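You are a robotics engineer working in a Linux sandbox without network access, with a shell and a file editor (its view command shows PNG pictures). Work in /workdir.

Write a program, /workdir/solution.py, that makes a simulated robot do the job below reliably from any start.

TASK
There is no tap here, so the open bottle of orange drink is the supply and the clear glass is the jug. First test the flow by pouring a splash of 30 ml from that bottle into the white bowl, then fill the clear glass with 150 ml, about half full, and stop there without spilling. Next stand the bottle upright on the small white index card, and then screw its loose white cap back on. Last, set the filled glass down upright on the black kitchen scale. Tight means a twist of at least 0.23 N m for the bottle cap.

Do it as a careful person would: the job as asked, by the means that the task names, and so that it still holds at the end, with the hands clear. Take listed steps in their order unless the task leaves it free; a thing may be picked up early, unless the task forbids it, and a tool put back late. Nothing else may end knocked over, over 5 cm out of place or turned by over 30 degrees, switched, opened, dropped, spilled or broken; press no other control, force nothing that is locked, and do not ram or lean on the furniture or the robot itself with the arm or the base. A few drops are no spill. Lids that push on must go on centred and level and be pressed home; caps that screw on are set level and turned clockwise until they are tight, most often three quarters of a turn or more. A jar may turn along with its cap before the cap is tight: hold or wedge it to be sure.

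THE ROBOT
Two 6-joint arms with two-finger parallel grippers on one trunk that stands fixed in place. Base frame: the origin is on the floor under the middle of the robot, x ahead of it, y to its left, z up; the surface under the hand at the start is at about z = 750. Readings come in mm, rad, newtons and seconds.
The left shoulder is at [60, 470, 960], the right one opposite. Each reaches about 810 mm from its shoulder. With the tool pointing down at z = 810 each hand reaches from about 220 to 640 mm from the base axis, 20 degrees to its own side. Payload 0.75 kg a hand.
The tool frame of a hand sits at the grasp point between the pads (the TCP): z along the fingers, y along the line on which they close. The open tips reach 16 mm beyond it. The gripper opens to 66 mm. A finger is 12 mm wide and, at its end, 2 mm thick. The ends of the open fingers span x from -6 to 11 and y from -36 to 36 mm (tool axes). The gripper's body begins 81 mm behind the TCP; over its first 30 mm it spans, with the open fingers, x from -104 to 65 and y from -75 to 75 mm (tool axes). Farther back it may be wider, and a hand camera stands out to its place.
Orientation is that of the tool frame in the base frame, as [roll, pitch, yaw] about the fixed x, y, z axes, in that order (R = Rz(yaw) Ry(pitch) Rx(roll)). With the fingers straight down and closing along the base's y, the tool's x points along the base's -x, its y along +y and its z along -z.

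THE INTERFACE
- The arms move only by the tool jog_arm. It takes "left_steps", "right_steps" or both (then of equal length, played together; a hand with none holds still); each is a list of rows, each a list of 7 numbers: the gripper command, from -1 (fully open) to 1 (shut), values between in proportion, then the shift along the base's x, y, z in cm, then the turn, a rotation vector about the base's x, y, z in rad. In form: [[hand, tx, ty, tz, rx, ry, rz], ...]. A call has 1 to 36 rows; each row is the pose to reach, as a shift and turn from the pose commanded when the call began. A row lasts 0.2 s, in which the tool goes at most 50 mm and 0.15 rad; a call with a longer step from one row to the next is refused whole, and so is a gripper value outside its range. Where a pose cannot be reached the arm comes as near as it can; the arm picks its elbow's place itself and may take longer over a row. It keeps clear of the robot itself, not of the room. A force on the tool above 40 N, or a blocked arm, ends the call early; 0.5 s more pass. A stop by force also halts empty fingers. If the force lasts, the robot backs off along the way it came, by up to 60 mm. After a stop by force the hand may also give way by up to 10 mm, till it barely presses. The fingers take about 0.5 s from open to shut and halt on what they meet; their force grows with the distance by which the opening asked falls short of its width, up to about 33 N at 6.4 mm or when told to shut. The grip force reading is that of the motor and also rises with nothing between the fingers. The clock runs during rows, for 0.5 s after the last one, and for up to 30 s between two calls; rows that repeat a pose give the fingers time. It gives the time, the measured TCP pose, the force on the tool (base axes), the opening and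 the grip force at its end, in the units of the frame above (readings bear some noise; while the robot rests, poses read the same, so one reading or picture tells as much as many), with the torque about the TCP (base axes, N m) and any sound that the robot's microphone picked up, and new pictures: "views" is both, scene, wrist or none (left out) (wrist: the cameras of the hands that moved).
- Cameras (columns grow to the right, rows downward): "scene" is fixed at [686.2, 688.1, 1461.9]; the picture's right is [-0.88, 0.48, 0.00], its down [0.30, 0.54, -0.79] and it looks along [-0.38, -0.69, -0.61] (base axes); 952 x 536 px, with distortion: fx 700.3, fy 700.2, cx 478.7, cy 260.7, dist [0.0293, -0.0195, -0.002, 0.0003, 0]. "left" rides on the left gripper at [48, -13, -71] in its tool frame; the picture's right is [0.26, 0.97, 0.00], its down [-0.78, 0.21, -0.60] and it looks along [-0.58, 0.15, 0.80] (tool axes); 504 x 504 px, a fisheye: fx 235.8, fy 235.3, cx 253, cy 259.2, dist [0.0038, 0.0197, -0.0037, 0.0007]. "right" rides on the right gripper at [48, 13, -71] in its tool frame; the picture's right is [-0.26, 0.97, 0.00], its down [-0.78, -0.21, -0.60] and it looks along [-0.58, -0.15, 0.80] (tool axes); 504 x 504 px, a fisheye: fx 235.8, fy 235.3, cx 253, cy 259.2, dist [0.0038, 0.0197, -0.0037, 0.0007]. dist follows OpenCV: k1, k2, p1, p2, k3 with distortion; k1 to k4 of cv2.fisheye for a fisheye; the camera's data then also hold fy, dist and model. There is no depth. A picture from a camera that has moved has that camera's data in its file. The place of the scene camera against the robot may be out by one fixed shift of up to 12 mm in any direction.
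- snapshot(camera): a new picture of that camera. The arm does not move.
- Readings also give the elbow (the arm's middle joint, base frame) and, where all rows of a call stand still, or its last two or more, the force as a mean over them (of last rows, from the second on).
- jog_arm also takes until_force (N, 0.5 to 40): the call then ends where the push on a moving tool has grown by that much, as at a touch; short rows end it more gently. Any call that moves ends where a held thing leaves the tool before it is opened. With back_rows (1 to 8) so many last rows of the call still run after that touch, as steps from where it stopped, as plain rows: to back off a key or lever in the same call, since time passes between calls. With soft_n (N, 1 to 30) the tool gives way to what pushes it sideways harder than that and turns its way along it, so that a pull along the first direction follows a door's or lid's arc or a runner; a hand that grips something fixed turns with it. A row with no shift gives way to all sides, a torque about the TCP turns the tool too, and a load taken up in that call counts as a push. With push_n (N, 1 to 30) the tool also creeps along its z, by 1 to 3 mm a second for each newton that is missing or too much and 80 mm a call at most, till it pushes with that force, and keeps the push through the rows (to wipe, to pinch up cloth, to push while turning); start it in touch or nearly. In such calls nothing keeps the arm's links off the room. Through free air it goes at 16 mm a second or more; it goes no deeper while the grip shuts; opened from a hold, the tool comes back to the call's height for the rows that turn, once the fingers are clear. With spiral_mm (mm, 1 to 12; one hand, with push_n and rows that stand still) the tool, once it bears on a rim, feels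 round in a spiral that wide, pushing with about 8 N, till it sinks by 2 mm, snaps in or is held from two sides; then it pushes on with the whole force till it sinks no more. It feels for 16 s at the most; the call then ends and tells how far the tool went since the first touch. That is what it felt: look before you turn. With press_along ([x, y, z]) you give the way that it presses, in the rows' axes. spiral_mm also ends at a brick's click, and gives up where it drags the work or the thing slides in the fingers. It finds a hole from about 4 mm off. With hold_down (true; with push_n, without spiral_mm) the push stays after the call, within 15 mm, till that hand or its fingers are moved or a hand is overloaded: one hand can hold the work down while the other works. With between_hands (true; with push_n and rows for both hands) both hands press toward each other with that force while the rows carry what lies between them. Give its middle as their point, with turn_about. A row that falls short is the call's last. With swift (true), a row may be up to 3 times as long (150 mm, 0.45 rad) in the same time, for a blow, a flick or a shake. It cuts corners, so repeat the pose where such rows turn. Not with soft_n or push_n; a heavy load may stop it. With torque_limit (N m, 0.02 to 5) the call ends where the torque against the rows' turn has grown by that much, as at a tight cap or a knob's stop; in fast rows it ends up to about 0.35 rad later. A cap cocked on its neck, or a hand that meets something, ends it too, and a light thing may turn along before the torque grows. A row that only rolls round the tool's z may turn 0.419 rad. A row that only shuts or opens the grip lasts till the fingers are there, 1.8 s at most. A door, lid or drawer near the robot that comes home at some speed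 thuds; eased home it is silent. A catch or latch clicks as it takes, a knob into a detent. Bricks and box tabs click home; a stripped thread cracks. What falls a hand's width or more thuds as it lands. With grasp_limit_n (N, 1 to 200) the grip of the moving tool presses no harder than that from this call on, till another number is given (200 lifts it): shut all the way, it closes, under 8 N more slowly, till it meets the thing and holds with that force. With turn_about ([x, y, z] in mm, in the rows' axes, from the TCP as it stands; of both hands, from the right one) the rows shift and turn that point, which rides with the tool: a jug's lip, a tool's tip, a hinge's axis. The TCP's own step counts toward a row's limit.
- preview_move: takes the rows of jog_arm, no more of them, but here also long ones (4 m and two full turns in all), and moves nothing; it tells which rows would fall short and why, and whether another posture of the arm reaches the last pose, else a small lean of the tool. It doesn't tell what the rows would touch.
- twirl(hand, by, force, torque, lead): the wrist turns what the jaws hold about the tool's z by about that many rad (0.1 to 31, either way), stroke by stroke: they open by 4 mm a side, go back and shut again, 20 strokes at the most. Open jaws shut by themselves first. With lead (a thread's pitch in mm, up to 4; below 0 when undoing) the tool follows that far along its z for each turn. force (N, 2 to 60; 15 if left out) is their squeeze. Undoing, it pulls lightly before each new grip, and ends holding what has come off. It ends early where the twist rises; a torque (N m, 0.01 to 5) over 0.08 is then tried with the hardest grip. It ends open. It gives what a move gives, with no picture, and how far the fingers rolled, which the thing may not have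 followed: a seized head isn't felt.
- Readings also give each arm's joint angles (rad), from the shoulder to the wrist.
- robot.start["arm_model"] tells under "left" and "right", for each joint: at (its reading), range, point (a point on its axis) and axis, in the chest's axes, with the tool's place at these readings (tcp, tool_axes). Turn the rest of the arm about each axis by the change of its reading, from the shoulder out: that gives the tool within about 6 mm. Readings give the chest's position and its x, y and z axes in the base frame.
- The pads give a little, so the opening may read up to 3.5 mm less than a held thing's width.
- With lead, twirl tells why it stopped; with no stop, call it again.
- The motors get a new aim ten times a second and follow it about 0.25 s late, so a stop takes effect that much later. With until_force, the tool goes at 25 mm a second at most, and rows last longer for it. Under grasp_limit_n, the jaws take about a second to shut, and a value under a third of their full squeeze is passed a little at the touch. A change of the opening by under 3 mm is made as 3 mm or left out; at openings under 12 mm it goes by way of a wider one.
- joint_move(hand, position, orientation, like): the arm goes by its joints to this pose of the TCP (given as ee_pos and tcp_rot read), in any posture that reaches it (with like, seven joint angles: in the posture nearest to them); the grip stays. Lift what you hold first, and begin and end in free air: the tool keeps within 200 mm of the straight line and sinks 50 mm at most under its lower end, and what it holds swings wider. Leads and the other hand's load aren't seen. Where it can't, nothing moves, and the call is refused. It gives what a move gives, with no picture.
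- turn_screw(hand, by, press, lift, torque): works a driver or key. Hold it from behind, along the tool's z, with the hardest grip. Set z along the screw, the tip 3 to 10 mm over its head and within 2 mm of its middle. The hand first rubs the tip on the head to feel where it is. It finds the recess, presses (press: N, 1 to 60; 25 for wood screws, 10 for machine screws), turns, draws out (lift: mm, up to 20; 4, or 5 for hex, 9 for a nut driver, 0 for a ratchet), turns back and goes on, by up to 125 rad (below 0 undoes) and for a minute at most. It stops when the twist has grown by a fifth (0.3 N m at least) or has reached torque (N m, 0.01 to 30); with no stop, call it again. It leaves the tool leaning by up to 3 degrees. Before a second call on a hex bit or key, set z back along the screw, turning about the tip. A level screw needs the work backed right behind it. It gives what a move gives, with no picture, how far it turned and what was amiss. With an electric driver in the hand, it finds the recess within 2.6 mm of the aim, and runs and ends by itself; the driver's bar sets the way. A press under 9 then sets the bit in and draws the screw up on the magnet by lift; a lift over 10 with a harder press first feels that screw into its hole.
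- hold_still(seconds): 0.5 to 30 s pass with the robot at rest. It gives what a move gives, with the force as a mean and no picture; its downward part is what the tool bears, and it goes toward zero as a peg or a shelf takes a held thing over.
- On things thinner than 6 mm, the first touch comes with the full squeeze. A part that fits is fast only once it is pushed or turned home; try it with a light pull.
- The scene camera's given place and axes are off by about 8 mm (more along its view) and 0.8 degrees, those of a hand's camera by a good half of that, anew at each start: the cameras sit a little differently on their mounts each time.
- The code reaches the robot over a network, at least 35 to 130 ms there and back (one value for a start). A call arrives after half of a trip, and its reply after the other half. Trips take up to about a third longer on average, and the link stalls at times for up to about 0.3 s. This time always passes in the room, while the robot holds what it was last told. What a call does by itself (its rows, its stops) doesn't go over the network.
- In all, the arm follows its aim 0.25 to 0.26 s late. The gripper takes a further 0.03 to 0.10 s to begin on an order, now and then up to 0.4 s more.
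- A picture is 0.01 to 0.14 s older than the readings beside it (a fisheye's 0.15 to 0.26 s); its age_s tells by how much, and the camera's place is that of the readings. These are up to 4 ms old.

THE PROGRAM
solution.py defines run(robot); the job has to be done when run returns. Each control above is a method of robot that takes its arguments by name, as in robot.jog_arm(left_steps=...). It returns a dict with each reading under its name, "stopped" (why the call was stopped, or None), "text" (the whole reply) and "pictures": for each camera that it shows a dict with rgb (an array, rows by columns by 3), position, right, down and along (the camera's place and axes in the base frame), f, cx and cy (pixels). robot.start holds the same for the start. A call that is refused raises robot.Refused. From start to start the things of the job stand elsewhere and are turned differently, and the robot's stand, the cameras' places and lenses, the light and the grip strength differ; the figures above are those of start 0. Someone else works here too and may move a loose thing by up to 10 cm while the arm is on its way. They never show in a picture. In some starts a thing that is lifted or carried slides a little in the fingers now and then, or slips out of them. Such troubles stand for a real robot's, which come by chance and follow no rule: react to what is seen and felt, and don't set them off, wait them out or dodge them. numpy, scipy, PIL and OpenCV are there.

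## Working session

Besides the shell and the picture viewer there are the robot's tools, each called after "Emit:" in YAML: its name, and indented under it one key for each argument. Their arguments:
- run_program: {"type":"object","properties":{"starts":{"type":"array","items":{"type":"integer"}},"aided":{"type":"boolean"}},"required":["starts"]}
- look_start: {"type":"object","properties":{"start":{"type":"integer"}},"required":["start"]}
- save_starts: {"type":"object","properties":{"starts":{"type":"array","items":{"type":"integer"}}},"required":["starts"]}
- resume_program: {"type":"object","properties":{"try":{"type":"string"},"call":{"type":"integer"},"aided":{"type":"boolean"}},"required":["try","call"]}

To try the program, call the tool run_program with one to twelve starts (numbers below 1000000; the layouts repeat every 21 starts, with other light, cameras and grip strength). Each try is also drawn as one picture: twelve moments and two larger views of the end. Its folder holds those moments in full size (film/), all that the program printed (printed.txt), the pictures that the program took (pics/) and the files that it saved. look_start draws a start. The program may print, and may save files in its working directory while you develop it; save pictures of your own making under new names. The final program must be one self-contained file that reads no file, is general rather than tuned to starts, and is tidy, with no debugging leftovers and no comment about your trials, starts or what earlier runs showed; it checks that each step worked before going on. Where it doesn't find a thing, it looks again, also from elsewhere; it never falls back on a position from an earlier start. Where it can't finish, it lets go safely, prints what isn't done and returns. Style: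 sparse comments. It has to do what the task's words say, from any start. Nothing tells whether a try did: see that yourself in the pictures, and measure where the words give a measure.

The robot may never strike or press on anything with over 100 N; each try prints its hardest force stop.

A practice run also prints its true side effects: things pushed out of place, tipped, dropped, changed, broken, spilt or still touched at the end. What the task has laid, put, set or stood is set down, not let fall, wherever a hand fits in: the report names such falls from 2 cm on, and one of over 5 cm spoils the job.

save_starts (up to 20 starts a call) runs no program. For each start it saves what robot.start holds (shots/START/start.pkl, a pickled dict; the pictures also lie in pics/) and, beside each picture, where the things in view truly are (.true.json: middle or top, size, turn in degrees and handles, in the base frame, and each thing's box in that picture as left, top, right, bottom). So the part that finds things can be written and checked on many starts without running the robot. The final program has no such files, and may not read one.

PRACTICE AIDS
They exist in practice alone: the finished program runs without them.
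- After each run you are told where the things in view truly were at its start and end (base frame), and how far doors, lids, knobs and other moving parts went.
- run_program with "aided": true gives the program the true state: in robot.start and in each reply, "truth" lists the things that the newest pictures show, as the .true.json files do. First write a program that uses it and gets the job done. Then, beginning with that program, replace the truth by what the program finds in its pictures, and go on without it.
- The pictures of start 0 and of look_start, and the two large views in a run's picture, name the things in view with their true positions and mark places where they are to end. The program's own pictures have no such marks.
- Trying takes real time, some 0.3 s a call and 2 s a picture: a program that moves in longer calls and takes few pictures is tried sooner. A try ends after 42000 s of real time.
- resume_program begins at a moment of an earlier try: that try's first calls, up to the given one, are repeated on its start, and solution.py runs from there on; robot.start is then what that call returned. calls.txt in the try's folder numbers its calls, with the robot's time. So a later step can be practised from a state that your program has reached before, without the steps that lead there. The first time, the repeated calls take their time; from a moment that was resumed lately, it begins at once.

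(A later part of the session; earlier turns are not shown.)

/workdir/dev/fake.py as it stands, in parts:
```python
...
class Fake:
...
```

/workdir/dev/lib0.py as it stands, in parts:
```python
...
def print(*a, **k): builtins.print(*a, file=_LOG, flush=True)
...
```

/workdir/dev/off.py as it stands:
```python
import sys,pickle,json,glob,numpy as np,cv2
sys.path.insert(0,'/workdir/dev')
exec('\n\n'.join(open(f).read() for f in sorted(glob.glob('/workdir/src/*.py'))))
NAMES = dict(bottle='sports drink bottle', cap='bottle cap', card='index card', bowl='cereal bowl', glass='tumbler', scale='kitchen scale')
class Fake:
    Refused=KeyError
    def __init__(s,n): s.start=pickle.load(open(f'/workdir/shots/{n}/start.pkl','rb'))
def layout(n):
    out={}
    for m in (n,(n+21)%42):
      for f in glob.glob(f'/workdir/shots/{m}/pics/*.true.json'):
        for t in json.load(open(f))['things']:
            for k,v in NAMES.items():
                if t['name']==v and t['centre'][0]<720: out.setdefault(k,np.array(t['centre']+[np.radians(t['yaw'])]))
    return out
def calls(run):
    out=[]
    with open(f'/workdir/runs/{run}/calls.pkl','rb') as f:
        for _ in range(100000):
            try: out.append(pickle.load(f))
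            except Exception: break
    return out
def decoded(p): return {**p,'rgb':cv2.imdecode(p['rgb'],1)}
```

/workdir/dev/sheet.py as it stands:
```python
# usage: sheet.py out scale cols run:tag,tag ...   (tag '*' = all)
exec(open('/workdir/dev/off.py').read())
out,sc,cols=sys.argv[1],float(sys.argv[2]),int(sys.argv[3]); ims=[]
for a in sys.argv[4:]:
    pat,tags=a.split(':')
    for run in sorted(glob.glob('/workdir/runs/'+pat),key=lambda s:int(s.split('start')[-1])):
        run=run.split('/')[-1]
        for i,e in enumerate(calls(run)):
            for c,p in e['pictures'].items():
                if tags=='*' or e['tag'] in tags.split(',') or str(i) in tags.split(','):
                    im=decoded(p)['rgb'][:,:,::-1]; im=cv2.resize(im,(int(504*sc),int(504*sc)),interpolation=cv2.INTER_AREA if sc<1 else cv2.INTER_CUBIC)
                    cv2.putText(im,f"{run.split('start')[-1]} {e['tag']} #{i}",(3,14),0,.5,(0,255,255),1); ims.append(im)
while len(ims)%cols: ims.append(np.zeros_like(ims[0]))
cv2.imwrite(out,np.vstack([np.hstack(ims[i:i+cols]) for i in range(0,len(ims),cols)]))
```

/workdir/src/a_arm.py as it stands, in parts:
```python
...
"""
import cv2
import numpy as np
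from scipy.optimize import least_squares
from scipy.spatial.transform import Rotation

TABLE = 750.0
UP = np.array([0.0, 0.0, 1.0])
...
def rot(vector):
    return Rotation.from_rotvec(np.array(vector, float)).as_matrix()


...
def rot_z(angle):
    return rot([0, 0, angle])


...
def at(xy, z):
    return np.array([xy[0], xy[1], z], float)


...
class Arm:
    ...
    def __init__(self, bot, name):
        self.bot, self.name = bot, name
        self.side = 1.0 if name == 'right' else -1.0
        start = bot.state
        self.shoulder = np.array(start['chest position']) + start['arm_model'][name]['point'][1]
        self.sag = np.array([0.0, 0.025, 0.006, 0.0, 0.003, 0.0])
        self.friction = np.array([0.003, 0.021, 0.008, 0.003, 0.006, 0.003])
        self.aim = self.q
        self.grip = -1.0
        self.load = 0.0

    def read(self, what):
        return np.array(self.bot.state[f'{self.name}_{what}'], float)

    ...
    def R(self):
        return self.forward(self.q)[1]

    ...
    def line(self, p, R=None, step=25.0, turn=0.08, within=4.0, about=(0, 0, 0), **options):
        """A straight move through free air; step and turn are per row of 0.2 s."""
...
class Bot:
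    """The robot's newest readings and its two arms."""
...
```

View /workdir/view/m.jpg

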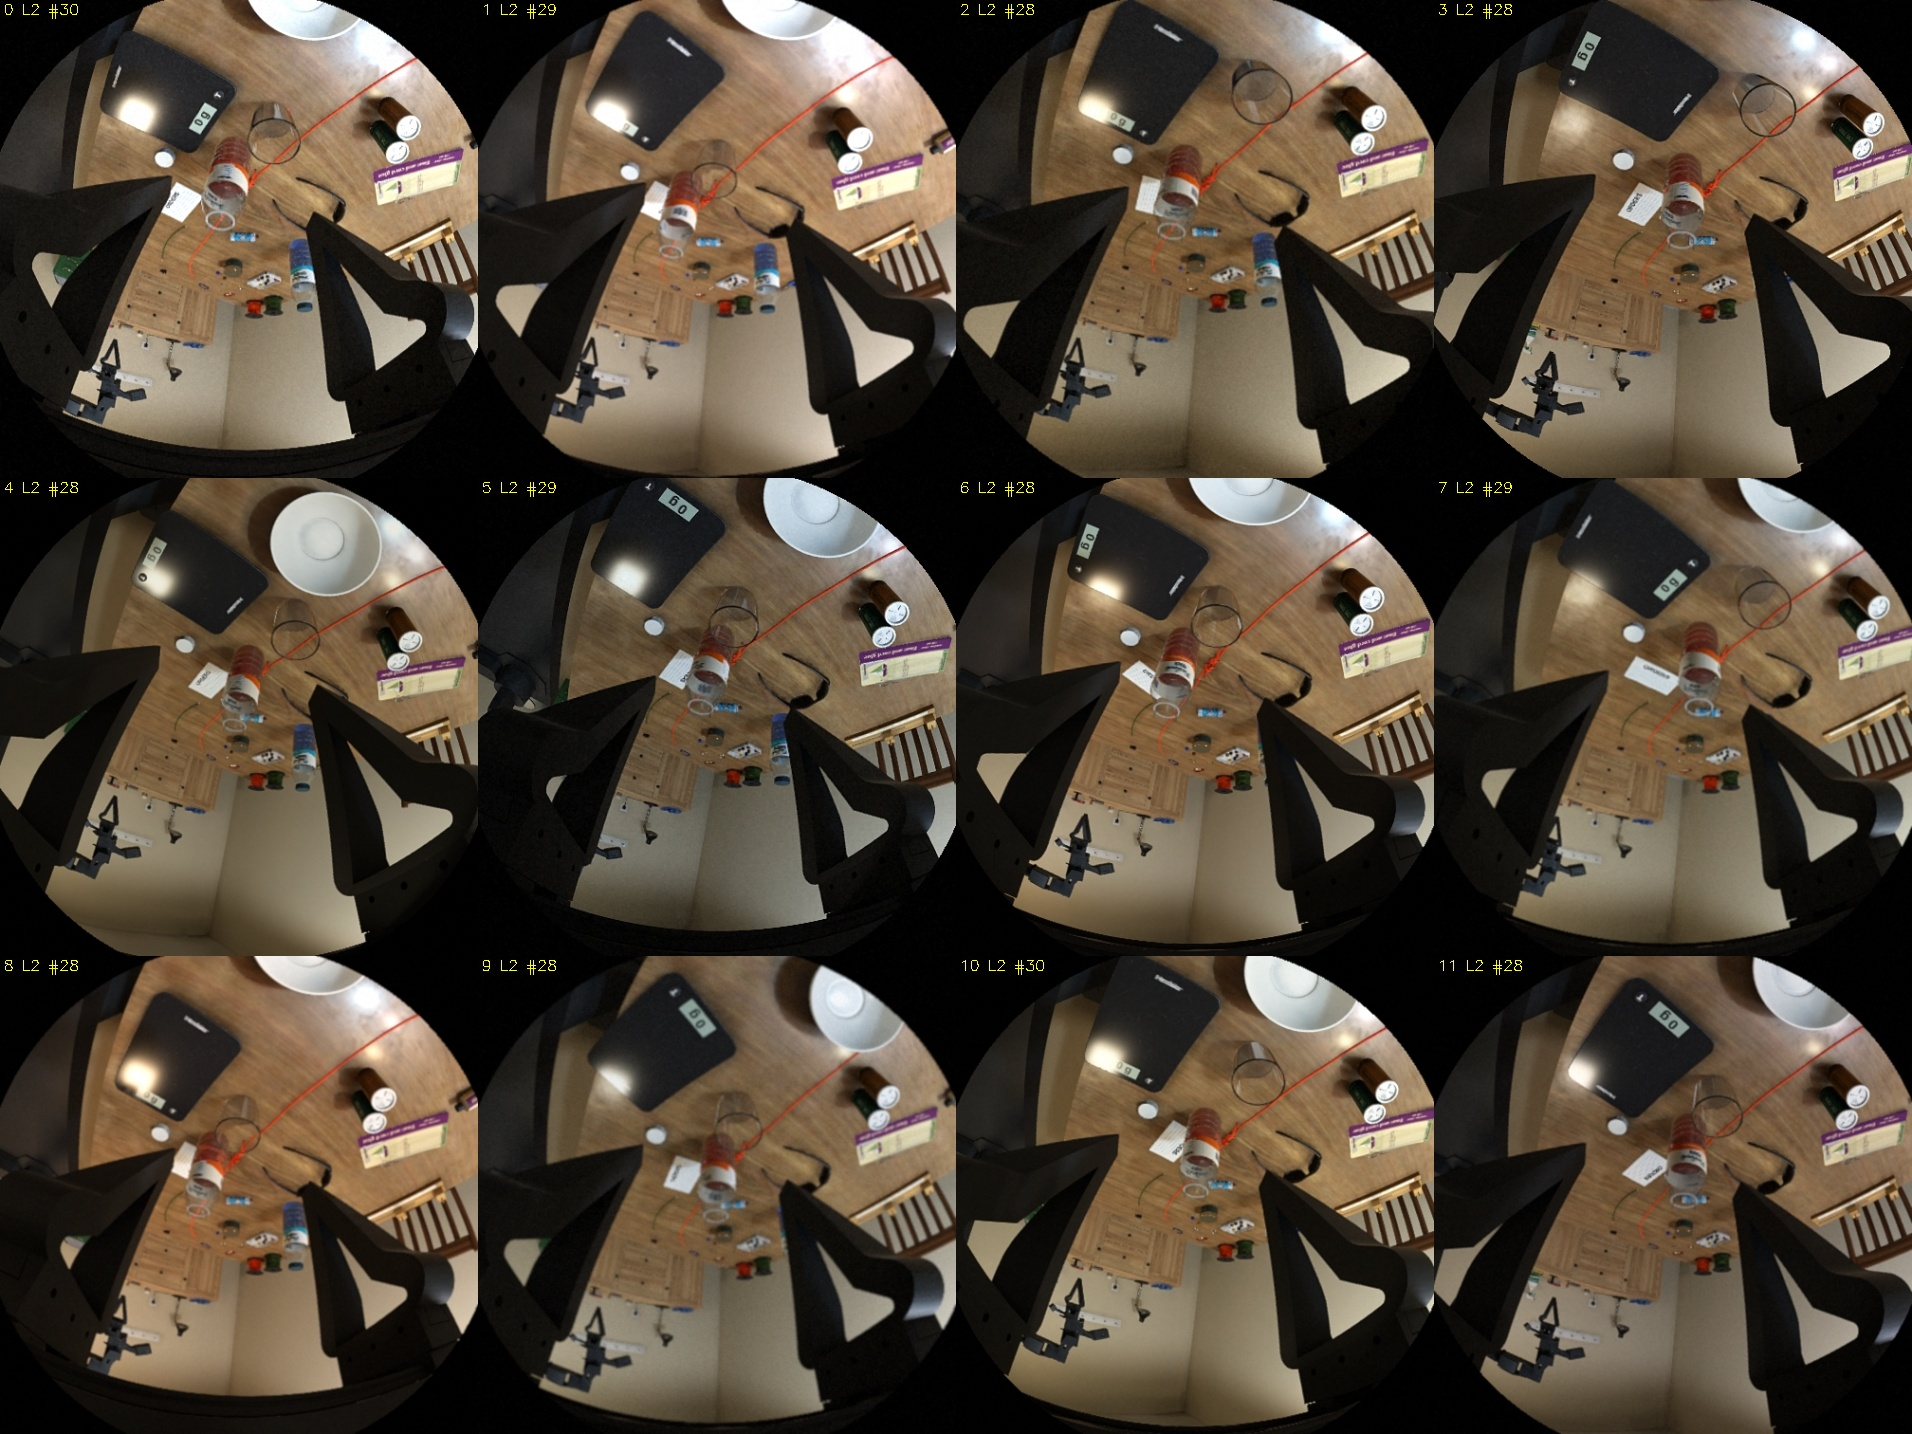

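View /workdir/view/m2.jpg

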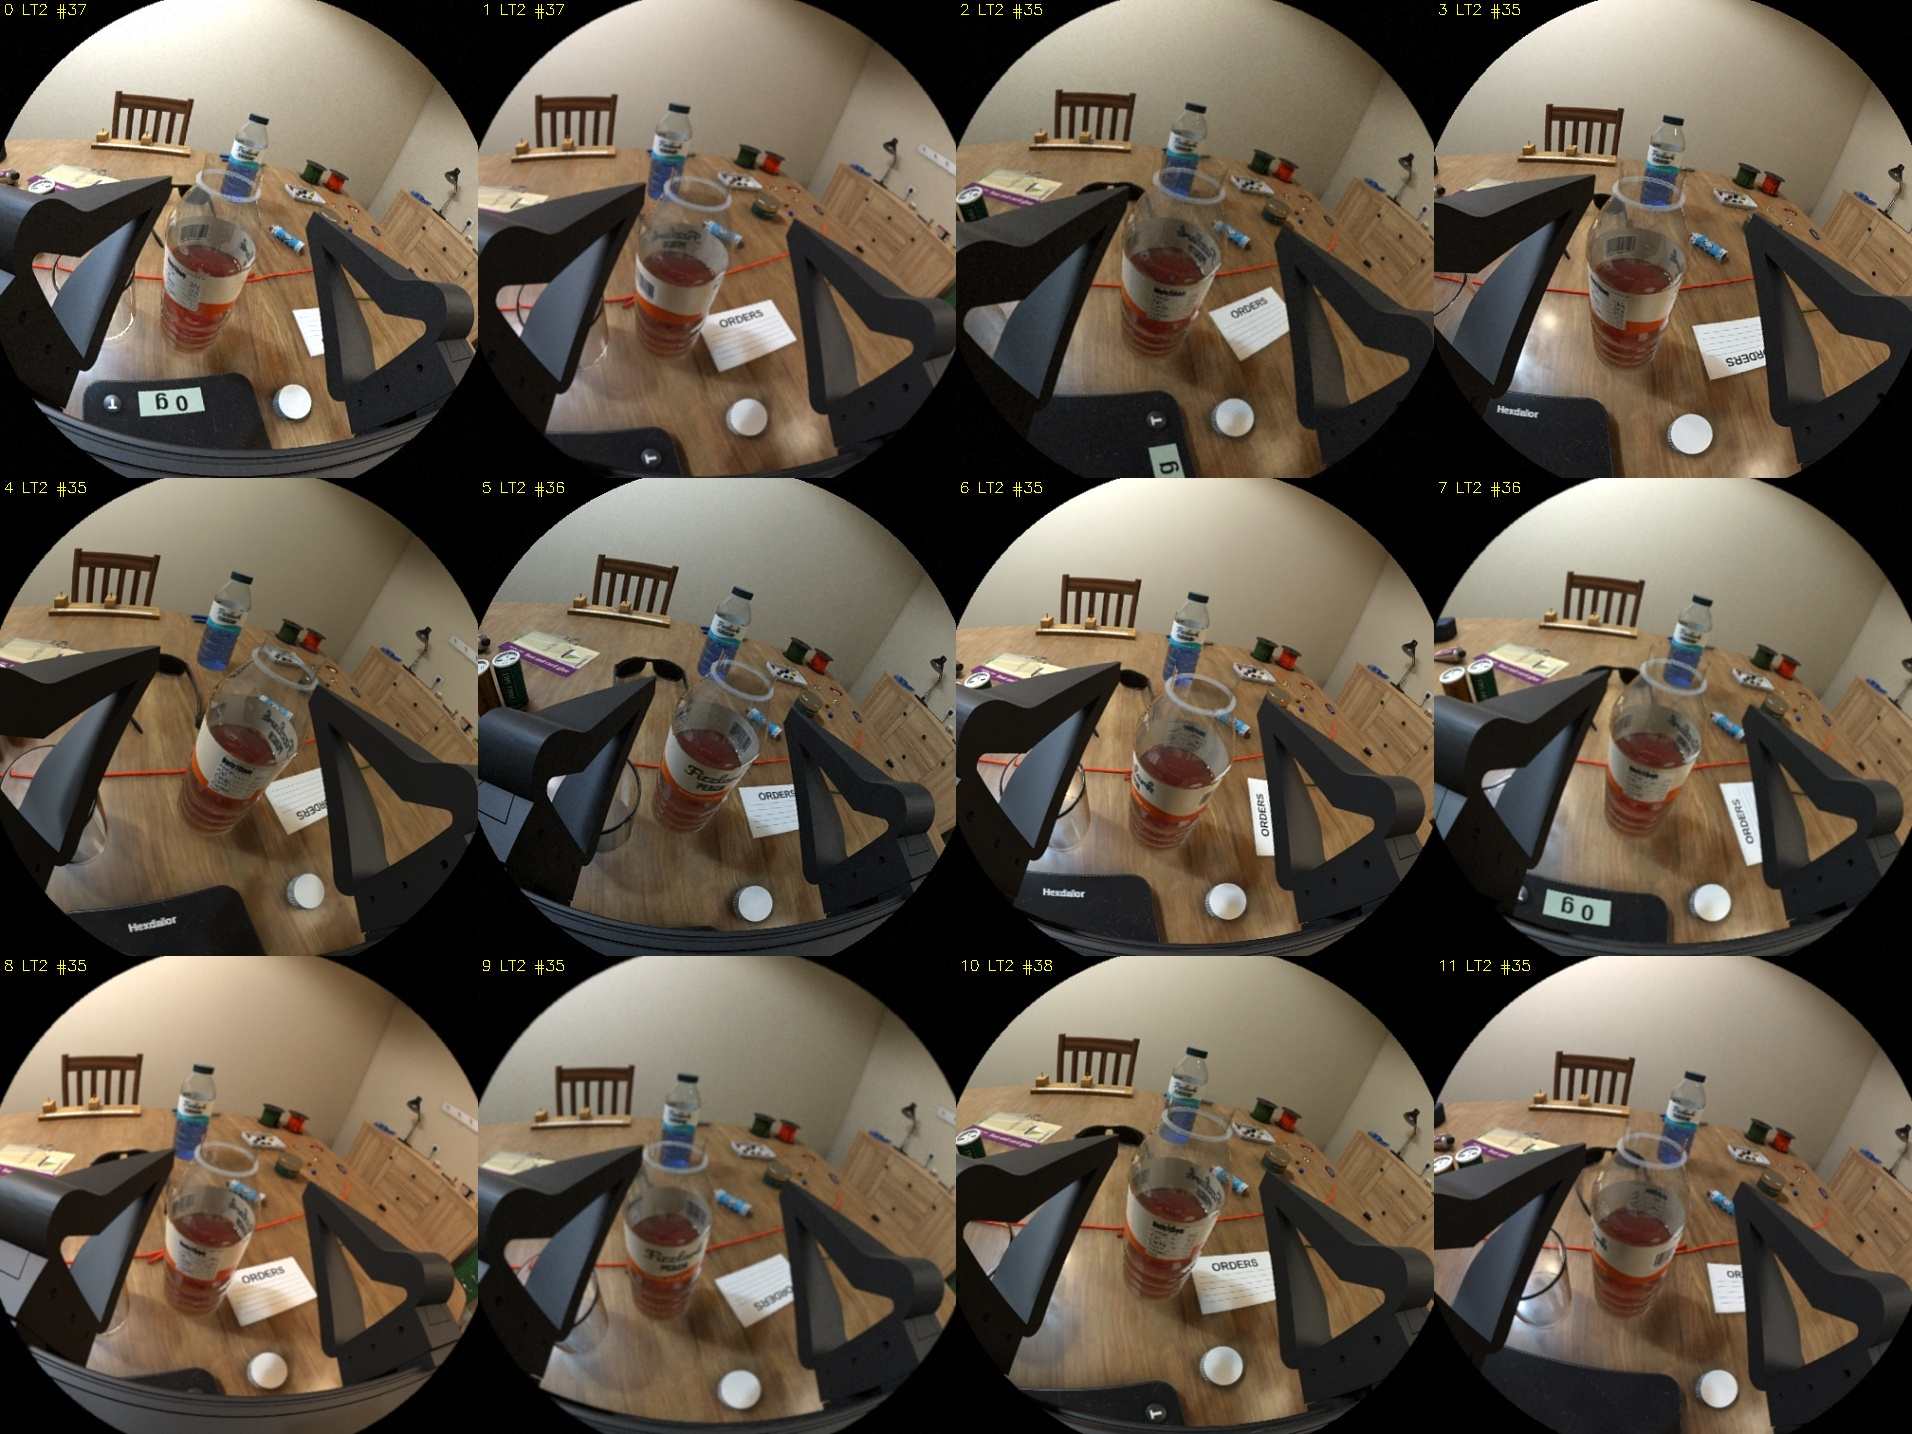

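```bash
cd /workdir
cat > src/b_vision.py <<'E'
Edge = namedtuple('Edge', 'points tangents layer contrast width')
Shape = namedtuple('Shape', 'name edges size height yaws')
Seen = namedtuple('Seen', 'place up yaw score level')


def circle(radius, z, count, layer, contrast, width=0.0):
    """With a width, a line that is brighter than both sides; without, an area that is brighter than what is round it.

    A negative contrast means darker.
    """
    a = (np.arange(count) + 0.5) * 2 * np.pi / count
    return Edge(np.c_[radius * np.cos(a), radius * np.sin(a), 0 * a + z], np.c_[-np.sin(a), np.cos(a), 0 * a], layer, contrast, width)


def strokes(ends, count, layer, contrast):
    """Straight edges, each given by its two ends, with the area on their left."""
    u = (np.arange(count)[:, None] + 0.5) / count
    ends = np.array(ends, float)
    points = [a + (b - a) * u for a, b in ends]
    tangents = [(b - a) / np.linalg.norm(b - a) + 0 * u for a, b in ends]
    return Edge(np.vstack(points), np.vstack(tangents), layer, contrast, 0.0)


def rectangle(x, y, corner, count, layer, contrast):
    a, b = x - corner, y - corner
    ends = [[(x, -b, 0), (x, b, 0)], [(a, y, 0), (-a, y, 0)], [(-x, b, 0), (-x, -b, 0)], [(-a, -y, 0), (a, -y, 0)]]
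    return strokes(ends, count, layer, contrast)


def flanks(radius, low, high, count, layer, contrast):
    """The outline of an upright cylinder, seen from -x."""
    return strokes([[(0, -radius, low), (0, -radius, high)], [(0, radius, high), (0, radius, low)]], count, layer, contrast)


RING = circle(19.5, 0, 40, 'white', 0.08, 4.0)
NECK = Shape('neck', [RING], 22, 187, [0])
BOTTLE = Shape('bottle', [RING, flanks(35, -175, -150, 6, 'drink', 0.12), flanks(35, -106, -94, 4, 'drink', 0.12)], 30, 187, None)
BOWL = Shape('bowl', [circle(74.5, 0, 48, 'white', 0.2)], 75, 68, [0])
GLASS = Shape('glass', [circle(38.5, 0, 56, 'bright', -0.08, 2.0)], 30, 92, [0])
CAP = Shape('cap', [circle(20.0, 0, 36, 'white', 0.18)], 20, 15, [0])
CARD = Shape('card', [rectangle(63.5, 38, 4, 10, 'white', 0.2)], 55, 2, np.arange(20) * np.pi / 20)
SCALE = Shape('scale', [rectangle(85, 110, 22, 12, 'bright', -0.2)], 100, 18, np.arange(20) * np.pi / 20)


class View:
    """One picture of a hand's camera."""

    def __init__(self, picture, tcp, shift=0.0, hidden=()):
        self.lens, self.tcp = picture, tcp
        self.centre = np.array(picture['position'], float) + shift
        self.axes = np.array([picture['right'], picture['down'], picture['along']], float).T
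        self.rgb = cv2.GaussianBlur(picture['rgb'].astype(np.float32), (0, 0), 0.6)
        red, green, _ = cv2.split(self.rgb)
        self.layers = {'white': self.rgb.min(2) + 8, 'bright': self.rgb.max(2) + 8,
                       'drink': 0.25 + np.clip((red - green) / (red + green + 16), 0.1, 0.6)}
        rows, columns = red.shape
        self.clear = np.zeros((rows, columns), np.uint8)
        cv2.circle(self.clear, (columns // 2, rows // 2), int(0.495 * columns), 1, -1)
        self.clear[[0, -1]] = self.clear[:, [0, -1]] = 0
        for corners in hidden:
            cv2.fillPoly(self.clear, [self.project(corners).round().astype(np.int32)], 0)
        self.clear = cv2.erode(self.clear, np.ones((5, 5), np.uint8))

    def project(self, points):
        x, y, z = np.moveaxis((points - self.centre) @ self.axes, -1, 0)
        radius = np.hypot(x, y) + 1e-9
        angle = np.arctan2(radius, z)
        scale = angle * np.polyval([*self.lens['dist'][::-1], 1], np.minimum(angle, 1.4) ** 2) / radius
        return np.stack([self.lens['cx'] + self.lens['f'] * scale * x, self.lens['cy'] + self.lens['fy'] * scale * y], -1)

    def sample(self, layer, pixels):
        flat = pixels.reshape(-1, 2)
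        values = map_coordinates(layer, [flat[:, 1], flat[:, 0]], order=int(layer.dtype != np.uint8), mode='nearest')
        return values.reshape(pixels.shape[:-1])

    def trace(self, points, tangents):
        """Pixels of an outline's points, and the directions to its area."""
        pixels = self.project(points)
        along = self.project(points + 0.5 * tangents) - pixels
        return pixels, along[..., ::-1] * [1, -1] / np.linalg.norm(along, axis=-1, keepdims=True)

    def gap(self, edge, distance):
        return 1.3 + 0.62 * edge.width * self.lens['f'] / distance

    def response(self, edge, pixels, inward, gap):
        """1 where the picture shows this edge with its usual contrast."""
        layer = self.layers[edge.layer]
        inside, outside = self.sample(layer, pixels + gap * inward), self.sample(layer, pixels - gap * inward)
        if not edge.width:
            return (inside - outside) / (inside + outside) / edge.contrast
        middle = sum(self.sample(layer, pixels + k * gap * inward) for k in (-0.3, 0, 0.3)) / 3
        sides = np.stack([(middle - side) / (middle + side) / edge.contrast for side in (inside, outside)])
        return 0.75 * sides.min(0) + 0.25 * sides.max(0)

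    def candidates(self, shape, near, radius, count):
        """The likeliest places and turns of a thing that stands on the table."""
        near = at(near, TABLE + shape.height)
        distance = np.linalg.norm(near - self.centre)
        step = max(0.13 * shape.size, 2.2 * distance / self.lens['f'])
        grid = np.arange(-radius, radius + step, step)
        x, y = [v.ravel() for v in np.meshgrid(grid, grid)]
        places = (near + np.c_[x, y, 0 * x])[np.hypot(x, y) <= radius + step]
        slant = distance / max(self.centre[2] - near[2], 40)
        reaches = np.exp(np.arange(-2, 3) * 0.08) if slant > 1.5 else np.exp(np.arange(-1, 2) * 0.06)
        places = np.vstack([self.centre + (places - self.centre) * k for k in reaches])
        places = places[self.sample(self.clear, self.project(places)) > 0] if shape.size < 50 else places
        if not len(places):
            return []
        facing = np.arctan2(*(places - self.centre).T[1::-1])
        maps = [self.edge_maps(edge, distance, int(round(0.6 * step * self.lens['f'] / distance))) for edge in shape.edges]
        best, turns = np.zeros(len(places)), np.zeros(len(places))
        for yaw in [facing] if shape.yaws is None else [np.full(1, yaw) for yaw in shape.yaws]:
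            spin, total, seen = Rotation.from_euler('z', yaw).as_matrix().transpose(0, 2, 1), 0.0, 0.0
            for edge, stack in zip(shape.edges, maps):
                pixels, inward = self.trace(places[:, None] + edge.points[::2] @ spin, edge.tangents[::2] @ spin)
                u, v = np.moveaxis(np.clip(pixels.round().astype(int), 0, np.array(self.clear.shape[::-1]) - 1), -1, 0)
                sector = np.round(np.arctan2(inward[..., 1], inward[..., 0]) * len(stack) / (2 * np.pi)).astype(int)
                total = total + (stack[sector % len(stack), v, u] * self.clear[v, u]).sum(1)
                seen = seen + (0.4 + 0.6 * self.clear[v, u]).sum(1)
            turns = np.where(total / seen > best, yaw, turns)
            best = np.maximum(best, total / seen)
        found, pixels = [], self.project(places)
        for _ in range(count):
            i = int(np.argmax(best))
            if best[i] > 0.2:
                found.append((places[i], turns[i]))
            best[np.linalg.norm(pixels - pixels[i], axis=1) < 0.3 * shape.size * self.lens['f'] / distance] = 0
        return found

    def edge_maps(self, edge, distance, slack):
        layer, gap, maps = self.layers[edge.layer], self.gap(edge, distance) + 0.4, []
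        for angle in np.arange(16) * np.pi / 8:
            inside, outside = [cv2.warpAffine(layer, np.array([[1, 0, k * np.cos(angle)], [0, 1, k * np.sin(angle)]]),
                                              layer.shape[::-1], borderMode=cv2.BORDER_REPLICATE) for k in (-gap, gap)]
            if edge.width:
                value = np.minimum(*[(layer - side) / (layer + side) / edge.contrast for side in (inside, outside)])
            else:
                value = (inside - outside) / (inside + outside) / edge.contrast
            maps.append(cv2.dilate(np.clip(value, 0, 1), np.ones((2 * slack + 1, 2 * slack + 1), np.uint8)))
        return np.array(maps)

    def settle(self, edges, posed, start, spread, ranges):
        """Fit the numbers that place some edges; posed(numbers, points) gives the points in the base frame."""
        numbers, spread = np.array(start, float), np.array(spread, float)
        points = np.vstack([edge.points for edge in edges])
        for reach in ranges:
            offsets = np.arange(-reach, reach + 0.01, 0.25)
            targets, normals, strength, visible = [], [], [], []
            for edge in edges:
                here = posed(numbers, edge.points)
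                pixels, inward = self.trace(here, posed(numbers, edge.points + edge.tangents) - here)
                gap = self.gap(edge, np.linalg.norm(here - self.centre, axis=1))[:, None, None]
                value = self.response(edge, pixels[:, None] + offsets[:, None] * inward[:, None], inward[:, None], gap)
                pick = np.argmax(value * (1 - 0.3 * (offsets / reach) ** 2), 1)
                targets.append(pixels + offsets[pick, None] * inward)
                normals.append(inward)
                strength.append(np.clip(value[np.arange(len(pick)), pick], 0, 1))
                visible.append(self.sample(self.clear, pixels))
            targets, normals, strength, visible = map(np.concatenate, (targets, normals, strength, visible))

            def misses(trial):
                return ((self.project(posed(trial, points)) - targets) * normals).sum(1)

            for _ in range(4):
                miss = misses(numbers)
                weight = strength * visible / 0.9 / np.sqrt(1 + (miss / (0.25 * reach + 0.3)) ** 2)
                slopes = np.array([(misses(numbers + 1e-4 * row) - miss) * 1e4 for row in np.diag(spread)]).T
                matrix = np.vstack([slopes * weight[:, None], np.eye(len(spread))])
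                numbers -= spread * np.linalg.lstsq(matrix, np.r_[miss * weight, numbers / spread], rcond=None)[0]
        support = strength * visible * (np.abs(misses(numbers)) < 0.8 * ranges[-1])
        return numbers, float(support.sum() / (0.25 + 0.75 * visible).sum())

    def refine(self, shape, place, yaw):
        """Fit a standing thing, allowing for the camera being tilted against its readings."""
        sight = place - self.centre
        distance = np.linalg.norm(sight)
        drop = np.arcsin(np.clip((self.centre[2] - TABLE - shape.height) / distance, -1, 1)) + np.arcsin(sight[2] / distance)
        tilt = np.clip(drop, -0.1, 0.1) * np.cross(sight, UP) / (np.hypot(*sight[:2]) + 0.3 * distance)
        true = self.centre + rot(-tilt) @ sight

        def posed(numbers, points):
            spot = at(true[:2] + numbers[:2], TABLE + shape.height + numbers[2])
            turn = np.arctan2(*(spot - self.centre)[1::-1]) if shape.yaws is None else yaw + numbers[5]
            return self.centre + (points @ rot_z(turn).T + spot - self.centre) @ rot([*numbers[3:5], 0]).T

        size = shape.size * self.lens['f'] / distance
        ranges = [round(max(k * size, least)) for k, least in ((0.16, 4), (0.1, 3), (0.05, 2), (0.03, 2))]
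        start = [0, 0, true[2] - TABLE - shape.height, *tilt[:2], 0]
        numbers, score = self.settle(shape.edges, posed, start, [300, 300, 5, 0.045, 0.045, 1], ranges)
        place, tilt = posed(numbers, np.zeros((1, 3)))[0], rot([*numbers[3:5], 0])
        return Seen(place, tilt[:, 2], yaw + numbers[5], score, self.tcp + tilt.T @ (place - self.tcp))

    def find(self, shape, near, radius):
        fits = [self.refine(shape, *candidate) for candidate in self.candidates(shape, near, radius, 5)]
        return max(fits, key=lambda fit: fit.score, default=None)
E
python3 - <<'E'
s=open('/workdir/src/a_arm.py').read()
s=s.replace("import cv2\nimport numpy as np\nfrom scipy.optimize import least_squares\n","from collections import namedtuple\n\nimport cv2\nimport numpy as np\nfrom scipy.ndimage import map_coordinates\n")
open('/workdir/src/a_arm.py','w').write(s)
E
cat > dev/t11.py <<'E'
# fit finger model
exec(open('/workdir/dev/off.py').read())
b=Bot(Fake(0))
def fingers(g,w):
    xa,xb,a,bb,c,t=g; L=38; y=w/2; ends=[]
    for s in (-1,1):
        e=[[(xa-a*L,s*y,16-L),(xa-a*1,s*y,15)],[(xa+1.5,s*y,16),(xb-1.5,s*y,16)],[(xb+bb*1,s*(y+t+c),15),(xb+bb*30,s*(y+t+c*30),16-30)]]
        ends.append([k[::s] for k in e])
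    return [strokes([ends[0][0],ends[0][2],ends[1][0],ends[1][2]],12,'bright',-.25),strokes([ends[0][1],ends[1][1]],4,'bright',-.25)]
ims=[]
for n in (0,3,5,11):
    C=calls(f'014_start{n}')
    for e in C:
        if e['tag'] in ('card1','LT2') and e['pictures']:
            h=list(e['pictures'])[0]; b.state.update(e); a=getattr(b,h); v=View(decoded(e['pictures'][h]),a.p); im=cv2.resize(v.lens['rgb'][:,:,::-1],None,fx=2,fy=2)
            for ed in fingers([-5,5,.14,.27,.45,2],a.opening):
                px,nn=v.trace(a.p+ed.points@a.R.T,ed.tangents@a.R.T)
                for p,k in zip(px,nn): cv2.circle(im,tuple((2*p+.5).round().astype(int)),2,(0,255,0),-1); cv2.line(im,tuple((2*p).astype(int)),tuple((2*p+8*k).astype(int)),(0,0,255))
            ims.append(im[280:800,100:950])
cv2.imwrite('view/m.jpg',cv2.resize(np.vstack([np.hstack(ims[i:i+2]) for i in range(0,8,2)]),None,fx=.75,fy=.75))
E
python3 dev/t11.py
```

```text
(no output)
```

View /workdir/view/m.jpg

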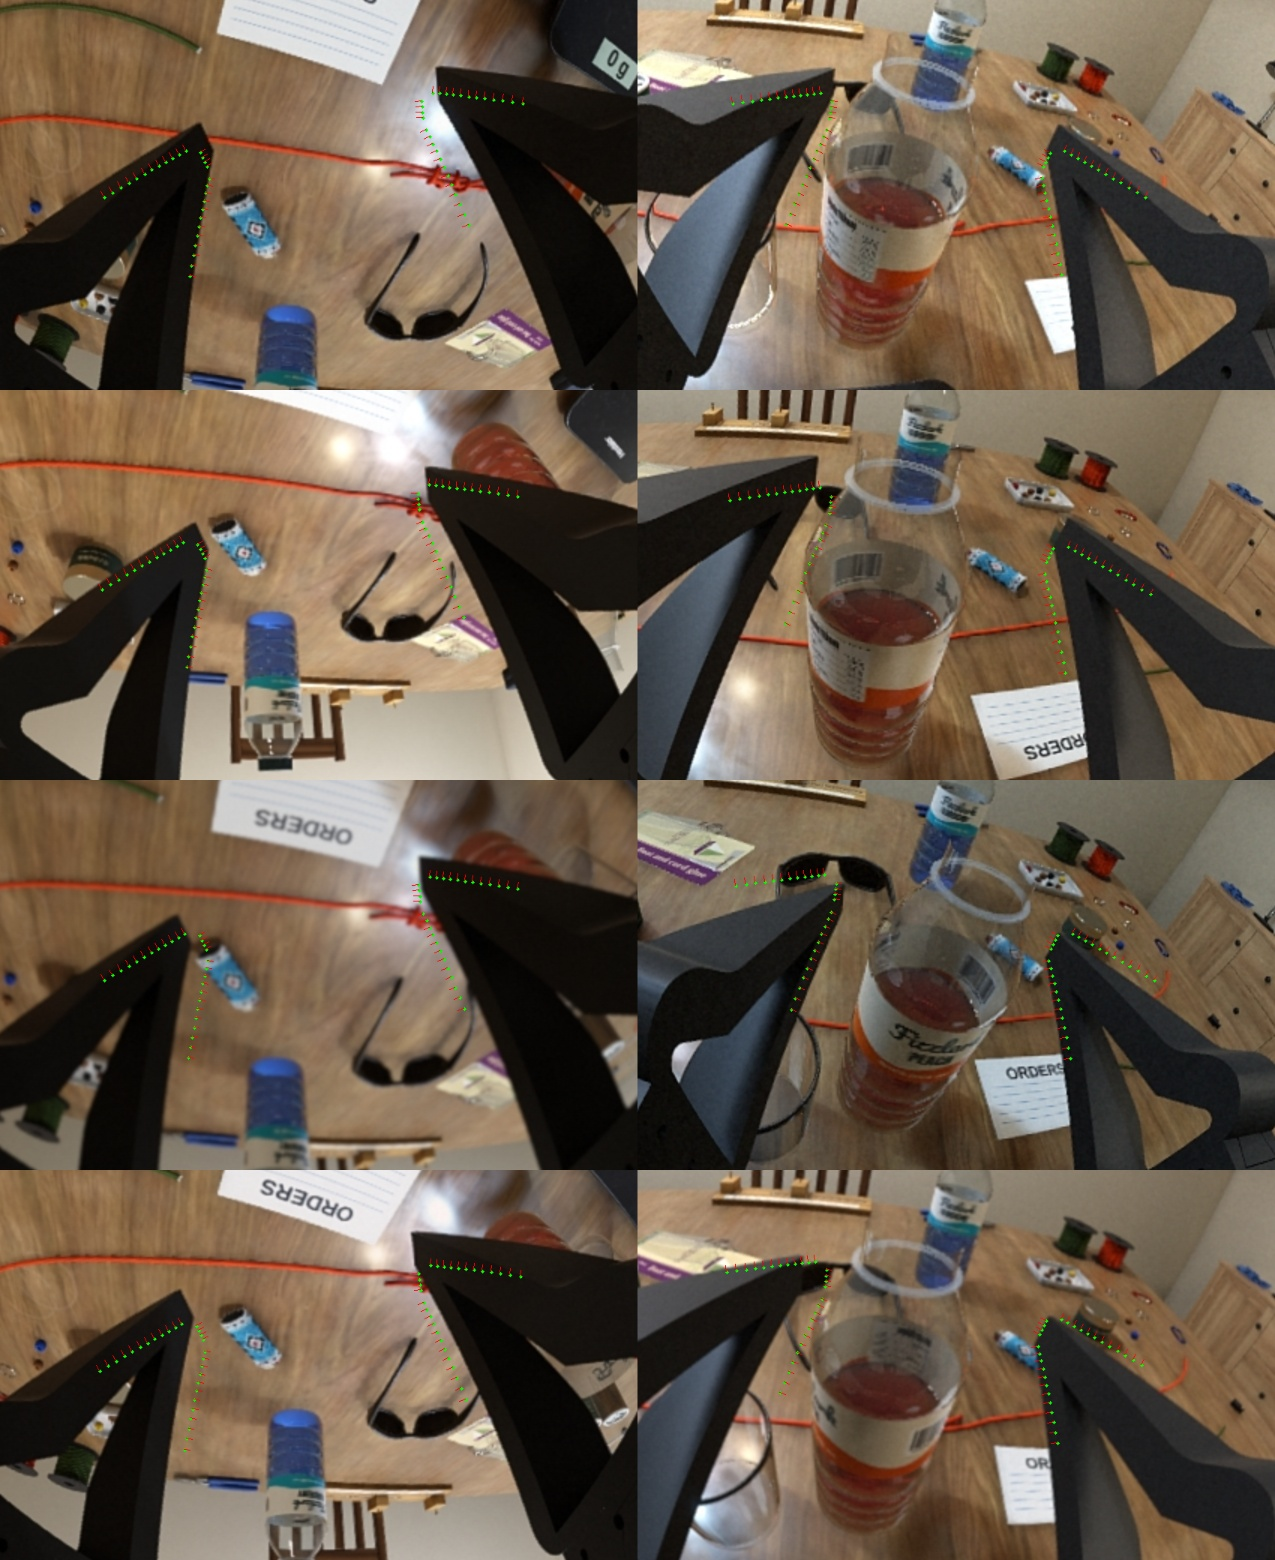

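```bash
cd /workdir; cat > dev/t11.py <<'E'
# fit finger model
exec(open('/workdir/dev/off.py').read())
from scipy.optimize import least_squares
b=Bot(Fake(0))
def fingers(g,w):
    xa,xb,a,bb,c,t=g; L=36; y=w/2; ends=[]
    for s in (-1,1):
        e=[[(xa-a*L,s*y,16-L),(xa-a*2,s*y,14)],[(xa+2.5,s*y,16),(xb-2.5,s*y,16)],[(xb+bb*2,s*(y+t+c*2),14),(xb+bb*24,s*(y+t+c*24),16-24)]]
        ends.append([k[::-s] for k in e])
    return [strokes([ends[0][0],ends[0][2],ends[1][0],ends[1][2]],12,'bright',-.25),strokes([ends[0][1],ends[1][1]],6,'bright',-.25)]
sets=[]
for n in range(12):
    C=calls(f'014_start{n}')
    for h in ('left','right'):
        views=[]
        for op in (True,False):
            E=[e for e in C if h in e['pictures'] and (e[h+'_grip_width']>60)==op]
            if not E: continue
            e=E[0]; b.state.update(e); a=getattr(b,h); p=decoded(e['pictures'][h]); p['rgb']=np.median([decoded(x['pictures'][h])['rgb'] for x in E],0).astype(np.uint8)
            p0,R0=a.read('ee_pos'),Rotation.from_euler('xyz',a.read('tcp_rot')).as_matrix()
            p['position']=R0.T@(np.array(p['position'])-p0)
            for k in ('right','down','along'): p[k]=R0.T@p[k]
            views.append((View(p,np.zeros(3)),a.opening))
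        sets.append((n,h,views))
print([np.round(s[2][0][0].centre,1).tolist() for s in sets[:6]], [round(s[2][-1][1],1) for s in sets[::2]])
g=np.array([-5,5,.14,.27,.45,2.])
def posed(v): return lambda k,P: v.centre+(P-k[:3]-v.centre)@rot(k[3:]).T
K=[]
for n,h,views in sets:
    v,w=views[0]; ed=fingers(g,w)[0]; gr=np.arange(-12,12.1,1.2); S=np.stack(np.meshgrid(gr,gr,gr[::2]),-1).reshape(-1,3)
    px,nn=v.trace(ed.points[::2]-S[:,None],ed.tangents[::2]); sc=np.clip(v.response(ed,px,nn,3.),0,1).mean(1)-.002*np.linalg.norm(S,axis=1)
    K.append(np.r_[S[sc.argmax()],0,0,0])
K=np.array(K)
for it,reach in enumerate((6,4,3,2,2)):
    obs=[]
    for k,(n,h,views) in zip(K,sets):
        o=[]
        for v,w in views:
            T=[];N=[];W=[]
            for ed in fingers(g,w):
                P=posed(v)(k,ed.points); px,nn=v.trace(P,ed.tangents); off=np.arange(-reach,reach+.01,.25)
                L=v.layers['bright']; q=px[:,None]+off[:,None]*nn[:,None]; val=v.sample(L,q-1.3*nn[:,None])-v.sample(L,q+1.3*nn[:,None]); i=val.argmax(1)
                T.append(px+off[i,None]*nn);N.append(nn);W.append(np.clip(val.max(1)/30,0,1))
            o.append(list(map(np.concatenate,(T,N,W))))
        obs.append(o)
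    def res(x,full=False):
        g=x[:6]; K=x[6:].reshape(-1,6); r=[]
        for k,(n,h,views),o in zip(K,sets,obs):
            for (v,w),(T,N,W) in zip(views,o): r.append(((v.project(posed(v)(k,np.vstack([e.points for e in fingers(g,w)])))-T)*N).sum(1)*W/.5)
        if full: return np.array(r)*.5
        return np.r_[np.concatenate(r),(K/[4,4,4,.005,.005,.005]).ravel(),(g[0]+g[1])/.1,(g[5]-2)/.3]
    s=least_squares(res,np.r_[g,K.ravel()],loss='soft_l1',x_scale='jac',max_nfev=8); g=s.x[:6]; K=s.x[6:].reshape(-1,6); r=res(s.x,True); print(g.round(3),r.std().round(2))
np.set_printoptions(linewidth=200,suppress=True); print(r.mean(0).round(1)); print(np.c_[K[:,:3],np.degrees(K[:,3:])].round(1)); print(K[::2,:3].mean(0),K[1::2,:3].mean(0),K[:,:3].std(0))
E
time python3 dev/t11.py
```

```text
[[49.2, -13.7, -70.4], [48.0, 12.2, -71.0], [47.7, -13.6, -70.2], [49.5, 13.1, -69.5], [49.1, -11.6, -70.5], [48.6, 12.6, -71.2]] [35.1, 35.0, 35.0, 35.0, 35.0, 35.0, 35.0, 35.0, 35.0, 35.1, 35.0, 35.1]
[-4.928  5.114  0.157  0.239  0.301  1.659] 1.9
[-4.878  5.175  0.162  0.244  0.302  1.527] 1.75
[-5.025  5.351  0.17   0.256  0.267 -0.516] 1.47
[-5.144  5.397  0.169  0.259  0.261 -1.037] 1.05
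[-5.33   5.351  0.169  0.257  0.256 -1.564] 0.92
[-0.2 -0.1 -0.1 -0.1  0.   0.1  0.1  0.1  0.1  0.1  0.2  0.2  0.  -0.  -0.  -0.1 -0.1 -0.1 -0.1 -0.1 -0.1 -0.1 -0.1 -0.2  0.2  0.2  0.1  0.1  0.1  0.   0.1 -0.  -0.1 -0.1 -0.2 -0.2  0.1  0.1  0.1
  0.1  0.2  0.2  0.1  0.1  0.   0.1 -0.  -0.1  0.1  0.   0.   0.  -0.  -0.  -0.1 -0.1 -0.1 -0.  -0.   0. ]
[[ -8.3   1.4  -3.   -0.7  -0.    1.4]
 [ -7.3  -6.3   0.6   0.6   0.6   0.1]
 [ -6.2   0.9   1.6  -0.4   0.2   0.6]
 [ -4.9  -3.7 -11.2   1.5   0.    0.3]
 [ -7.5   2.1   4.8  -3.1  -0.1  -1.4]
 [-13.6  -3.8   7.2   1.4   1.2  -0.3]
 [-10.6   2.7   2.7  -0.5  -0.2  -0.1]
 [ -5.6  -4.8  -0.2   1.2   0.2  -0. ]
 [-10.9   5.    2.8  -1.3   1.    0.7]
 [ -6.2  -3.6   6.7   1.6   0.    0.2]
 [  1.9   2.5  -6.1  -2.9   0.   -2.1]
 [ -7.6  -2.8   3.9   1.7   0.3   0.7]
 [ -7.5  -0.8   4.2   0.6  -0.5   3.3]
 [ -4.    1.3  -0.4   1.8   0.1   0.5]
 [ -3.7  -3.8   1.7  -0.4  -0.1   2.9]
 [  3.6   0.7  -0.1   1.4  -0.5   0.6]
 [ -0.3   4.8  -7.   -2.7  -0.2  -1.5]
 [ -7.3  -0.6   4.3   1.2   0.1   0.6]
 [ -1.5   3.9  -1.4  -1.2  -0.    0.2]
 [ -7.5  -4.6  -0.9   0.9   0.3  -0.1]
 [ -8.    7.   -0.2  -1.9   0.1  -0.9]
 [ -9.1  -4.9   5.5   1.1   0.2   0.1]
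 [ -5.1   4.9   6.2   0.9  -0.2   1.6]
 [ -7.7  -2.   -1.8   1.5   0.9   0.5]]
[-5.6282668   2.5529131   0.52781765] [-6.42957636 -2.93334121  1.13454572] [3.85312632 3.7364015  4.43424929]
real	0m23.108s
user	0m25.913s
sys	0m0.419s
```

```bash
cd /workdir; python3 - <<'E'
s=open('dev/t11.py').read()
s=s.replace("xa,xb,a,bb,c,t=g; L=36; y=w/2; ends=[]","xa,xb,a,bb,c,t,dy,dz=g; L=36; y=w/2+dy; ends=[]")
s=s.replace("ends.append([k[::-s] for k in e])","ends.append([np.array(k[::-s])+[0,0,dz] for k in e])")
s=s.replace("g=np.array([-5,5,.14,.27,.45,2.])","g=np.array([-3,7,.16,.26,.26,2.,0,0])").replace("x[:6]","x[:8]").replace("x[6:]","x[8:]")
s=s.replace("(g[0]+g[1])/.1,(g[5]-2)/.3]","(g[5]-2)/1,g[6]/2,g[7]/3]").replace("enumerate((6,4,3,2,2))","enumerate((10,8,6,4,3,3,2))").replace("max_nfev=8","max_nfev=12")
s+='''
ims=[]
for k,(n,h,views) in list(zip(K,sets))[:8]:
    for v,w in views[-1 if n%2 else 0:][:1]:
        im=cv2.resize(v.lens['rgb'][:,:,::-1],None,fx=3,fy=3,interpolation=cv2.INTER_CUBIC); im=(255*(im/255.)**.6).astype(np.uint8)
        for ed in fingers(g,w):
            for p in v.project(posed(v)(k,ed.points)): cv2.circle(im,tuple((3*p+1).round().astype(int)),2,(0,255,0),-1)
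        ims.append(im[470:900,300:1250])
cv2.imwrite('view/m.jpg',np.vstack([np.hstack(ims[i:i+2]) for i in range(0,8,2)]))
print(np.sqrt((r**2).mean(1)).round(1))
'''
open('dev/t11.py','w').write(s)
E
time python3 dev/t11.py | tail -38
```

```text
[[49.2, -13.7, -70.4], [48.0, 12.2, -71.0], [47.7, -13.6, -70.2], [49.5, 13.1, -69.5], [49.1, -11.6, -70.5], [48.6, 12.6, -71.2]] [35.1, 35.0, 35.0, 35.0, 35.0, 35.0, 35.0, 35.0, 35.0, 35.1, 35.0, 35.1]
[-2.958  7.037  0.168  0.26   0.249  1.784  0.024  0.109] 2.23
[-1.06  10.289  0.168  0.25   0.276 -3.566  0.765  0.686] 1.84
[ 0.335 11.983  0.166  0.252  0.277 -4.524  0.737  0.627] 1.7
[ 0.414 12.011  0.165  0.26   0.243 -4.189  0.717  0.631] 1.48
[ 0.726 12.338  0.164  0.263  0.228 -4.226  0.595  0.399] 1.23
[ 0.817 12.269  0.165  0.272  0.198 -3.726  0.575  0.408] 1.19
[ 0.878 12.242  0.166  0.278  0.182 -3.506  0.577  0.434] 0.88
[-0.3 -0.2 -0.1 -0.   0.1  0.2  0.3  0.3  0.3  0.3  0.2  0.2 -0.  -0.1 -0.   0.1  0.1  0.   0.  -0.1 -0.1 -0.2 -0.3 -0.3  0.3  0.3  0.2  0.1  0.1  0.1  0.  -0.1 -0.1 -0.3 -0.3 -0.4 -0.1  0.   0.1
  0.  -0.2  0.1  0.   0.  -0.  -0.   0.   0.   0.   0.   0.  -0.  -0.  -0.   0.2  0.   0.1  0.1  0.1  0.1]
[[ -1.    1.1  -4.8  -0.4   0.2   1.2]
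 [ -0.4  -5.8  -0.4   0.4   0.4  -0.1]
 [ -0.7  -3.1   0.5   0.1   0.3   3.5]
 [  2.   -2.7 -12.5   1.2  -0.1  -0.2]
 [ -1.4   4.4   3.5  -4.6  -0.8  -1.8]
 [ -6.5  -3.3   6.5   1.3   1.2  -0.4]
 [ -4.8   8.7   4.1  -4.1  -0.7  -1.5]
 [  1.3  -4.1  -1.4   1.    0.2  -0.4]
 [ -5.9   0.    2.    0.4   0.3   3.3]
 [  0.7  -3.    5.7   1.5   0.   -0.1]
 [  9.    4.8  -7.7  -4.   -0.   -2.7]
 [ -0.7  -1.8   3.    1.4   0.4   0.3]
 [ -0.1  -4.1   2.5   1.7  -0.2   5.1]
 [  2.7   2.5  -1.5   1.5   0.1  -0.1]
 [  3.5  -3.6  -2.1   0.1  -0.1   1.8]
 [ 10.3   2.2  -1.5   1.2  -0.4  -0.3]
 [  7.1   5.3  -8.5  -3.1  -0.2  -1.7]
 [ -0.6   0.5   3.4   0.9   0.1   0.1]
 [  1.4  -6.   -3.8   0.4  -0.2   7. ]
 [ -0.6  -4.   -2.    0.8   0.2  -0.3]
 [ -1.    7.   -1.6  -2.   -0.1  -0.9]
 [ -1.8  -3.9   4.8   0.9   0.6  -0.4]
 [ -1.    2.9   9.4   0.5  -0.9   2.8]
 [ -2.8   2.9  -3.3   0.1   0.4  -2.3]]
[ 0.43986827  1.45010229 -0.55402198] [ 0.30235314 -1.6965908   0.06564613] [3.9818957  4.1365997  4.99923718]
[0.5 1.2 0.2 1.2 1.1 0.2 1.  1.2 0.4 1.1 1.1 0.3 0.9 1.3 0.3 1.  1.  0.3 1.3 1.1 0.3 0.8 1.4 0.6 0.7 1.2 0.3 0.7 1.2 0.4 0.7 1.1 0.6 0.5 1.  0.8]
real	0m44.228s
user	0m49.854s
sys	0m0.484s
```

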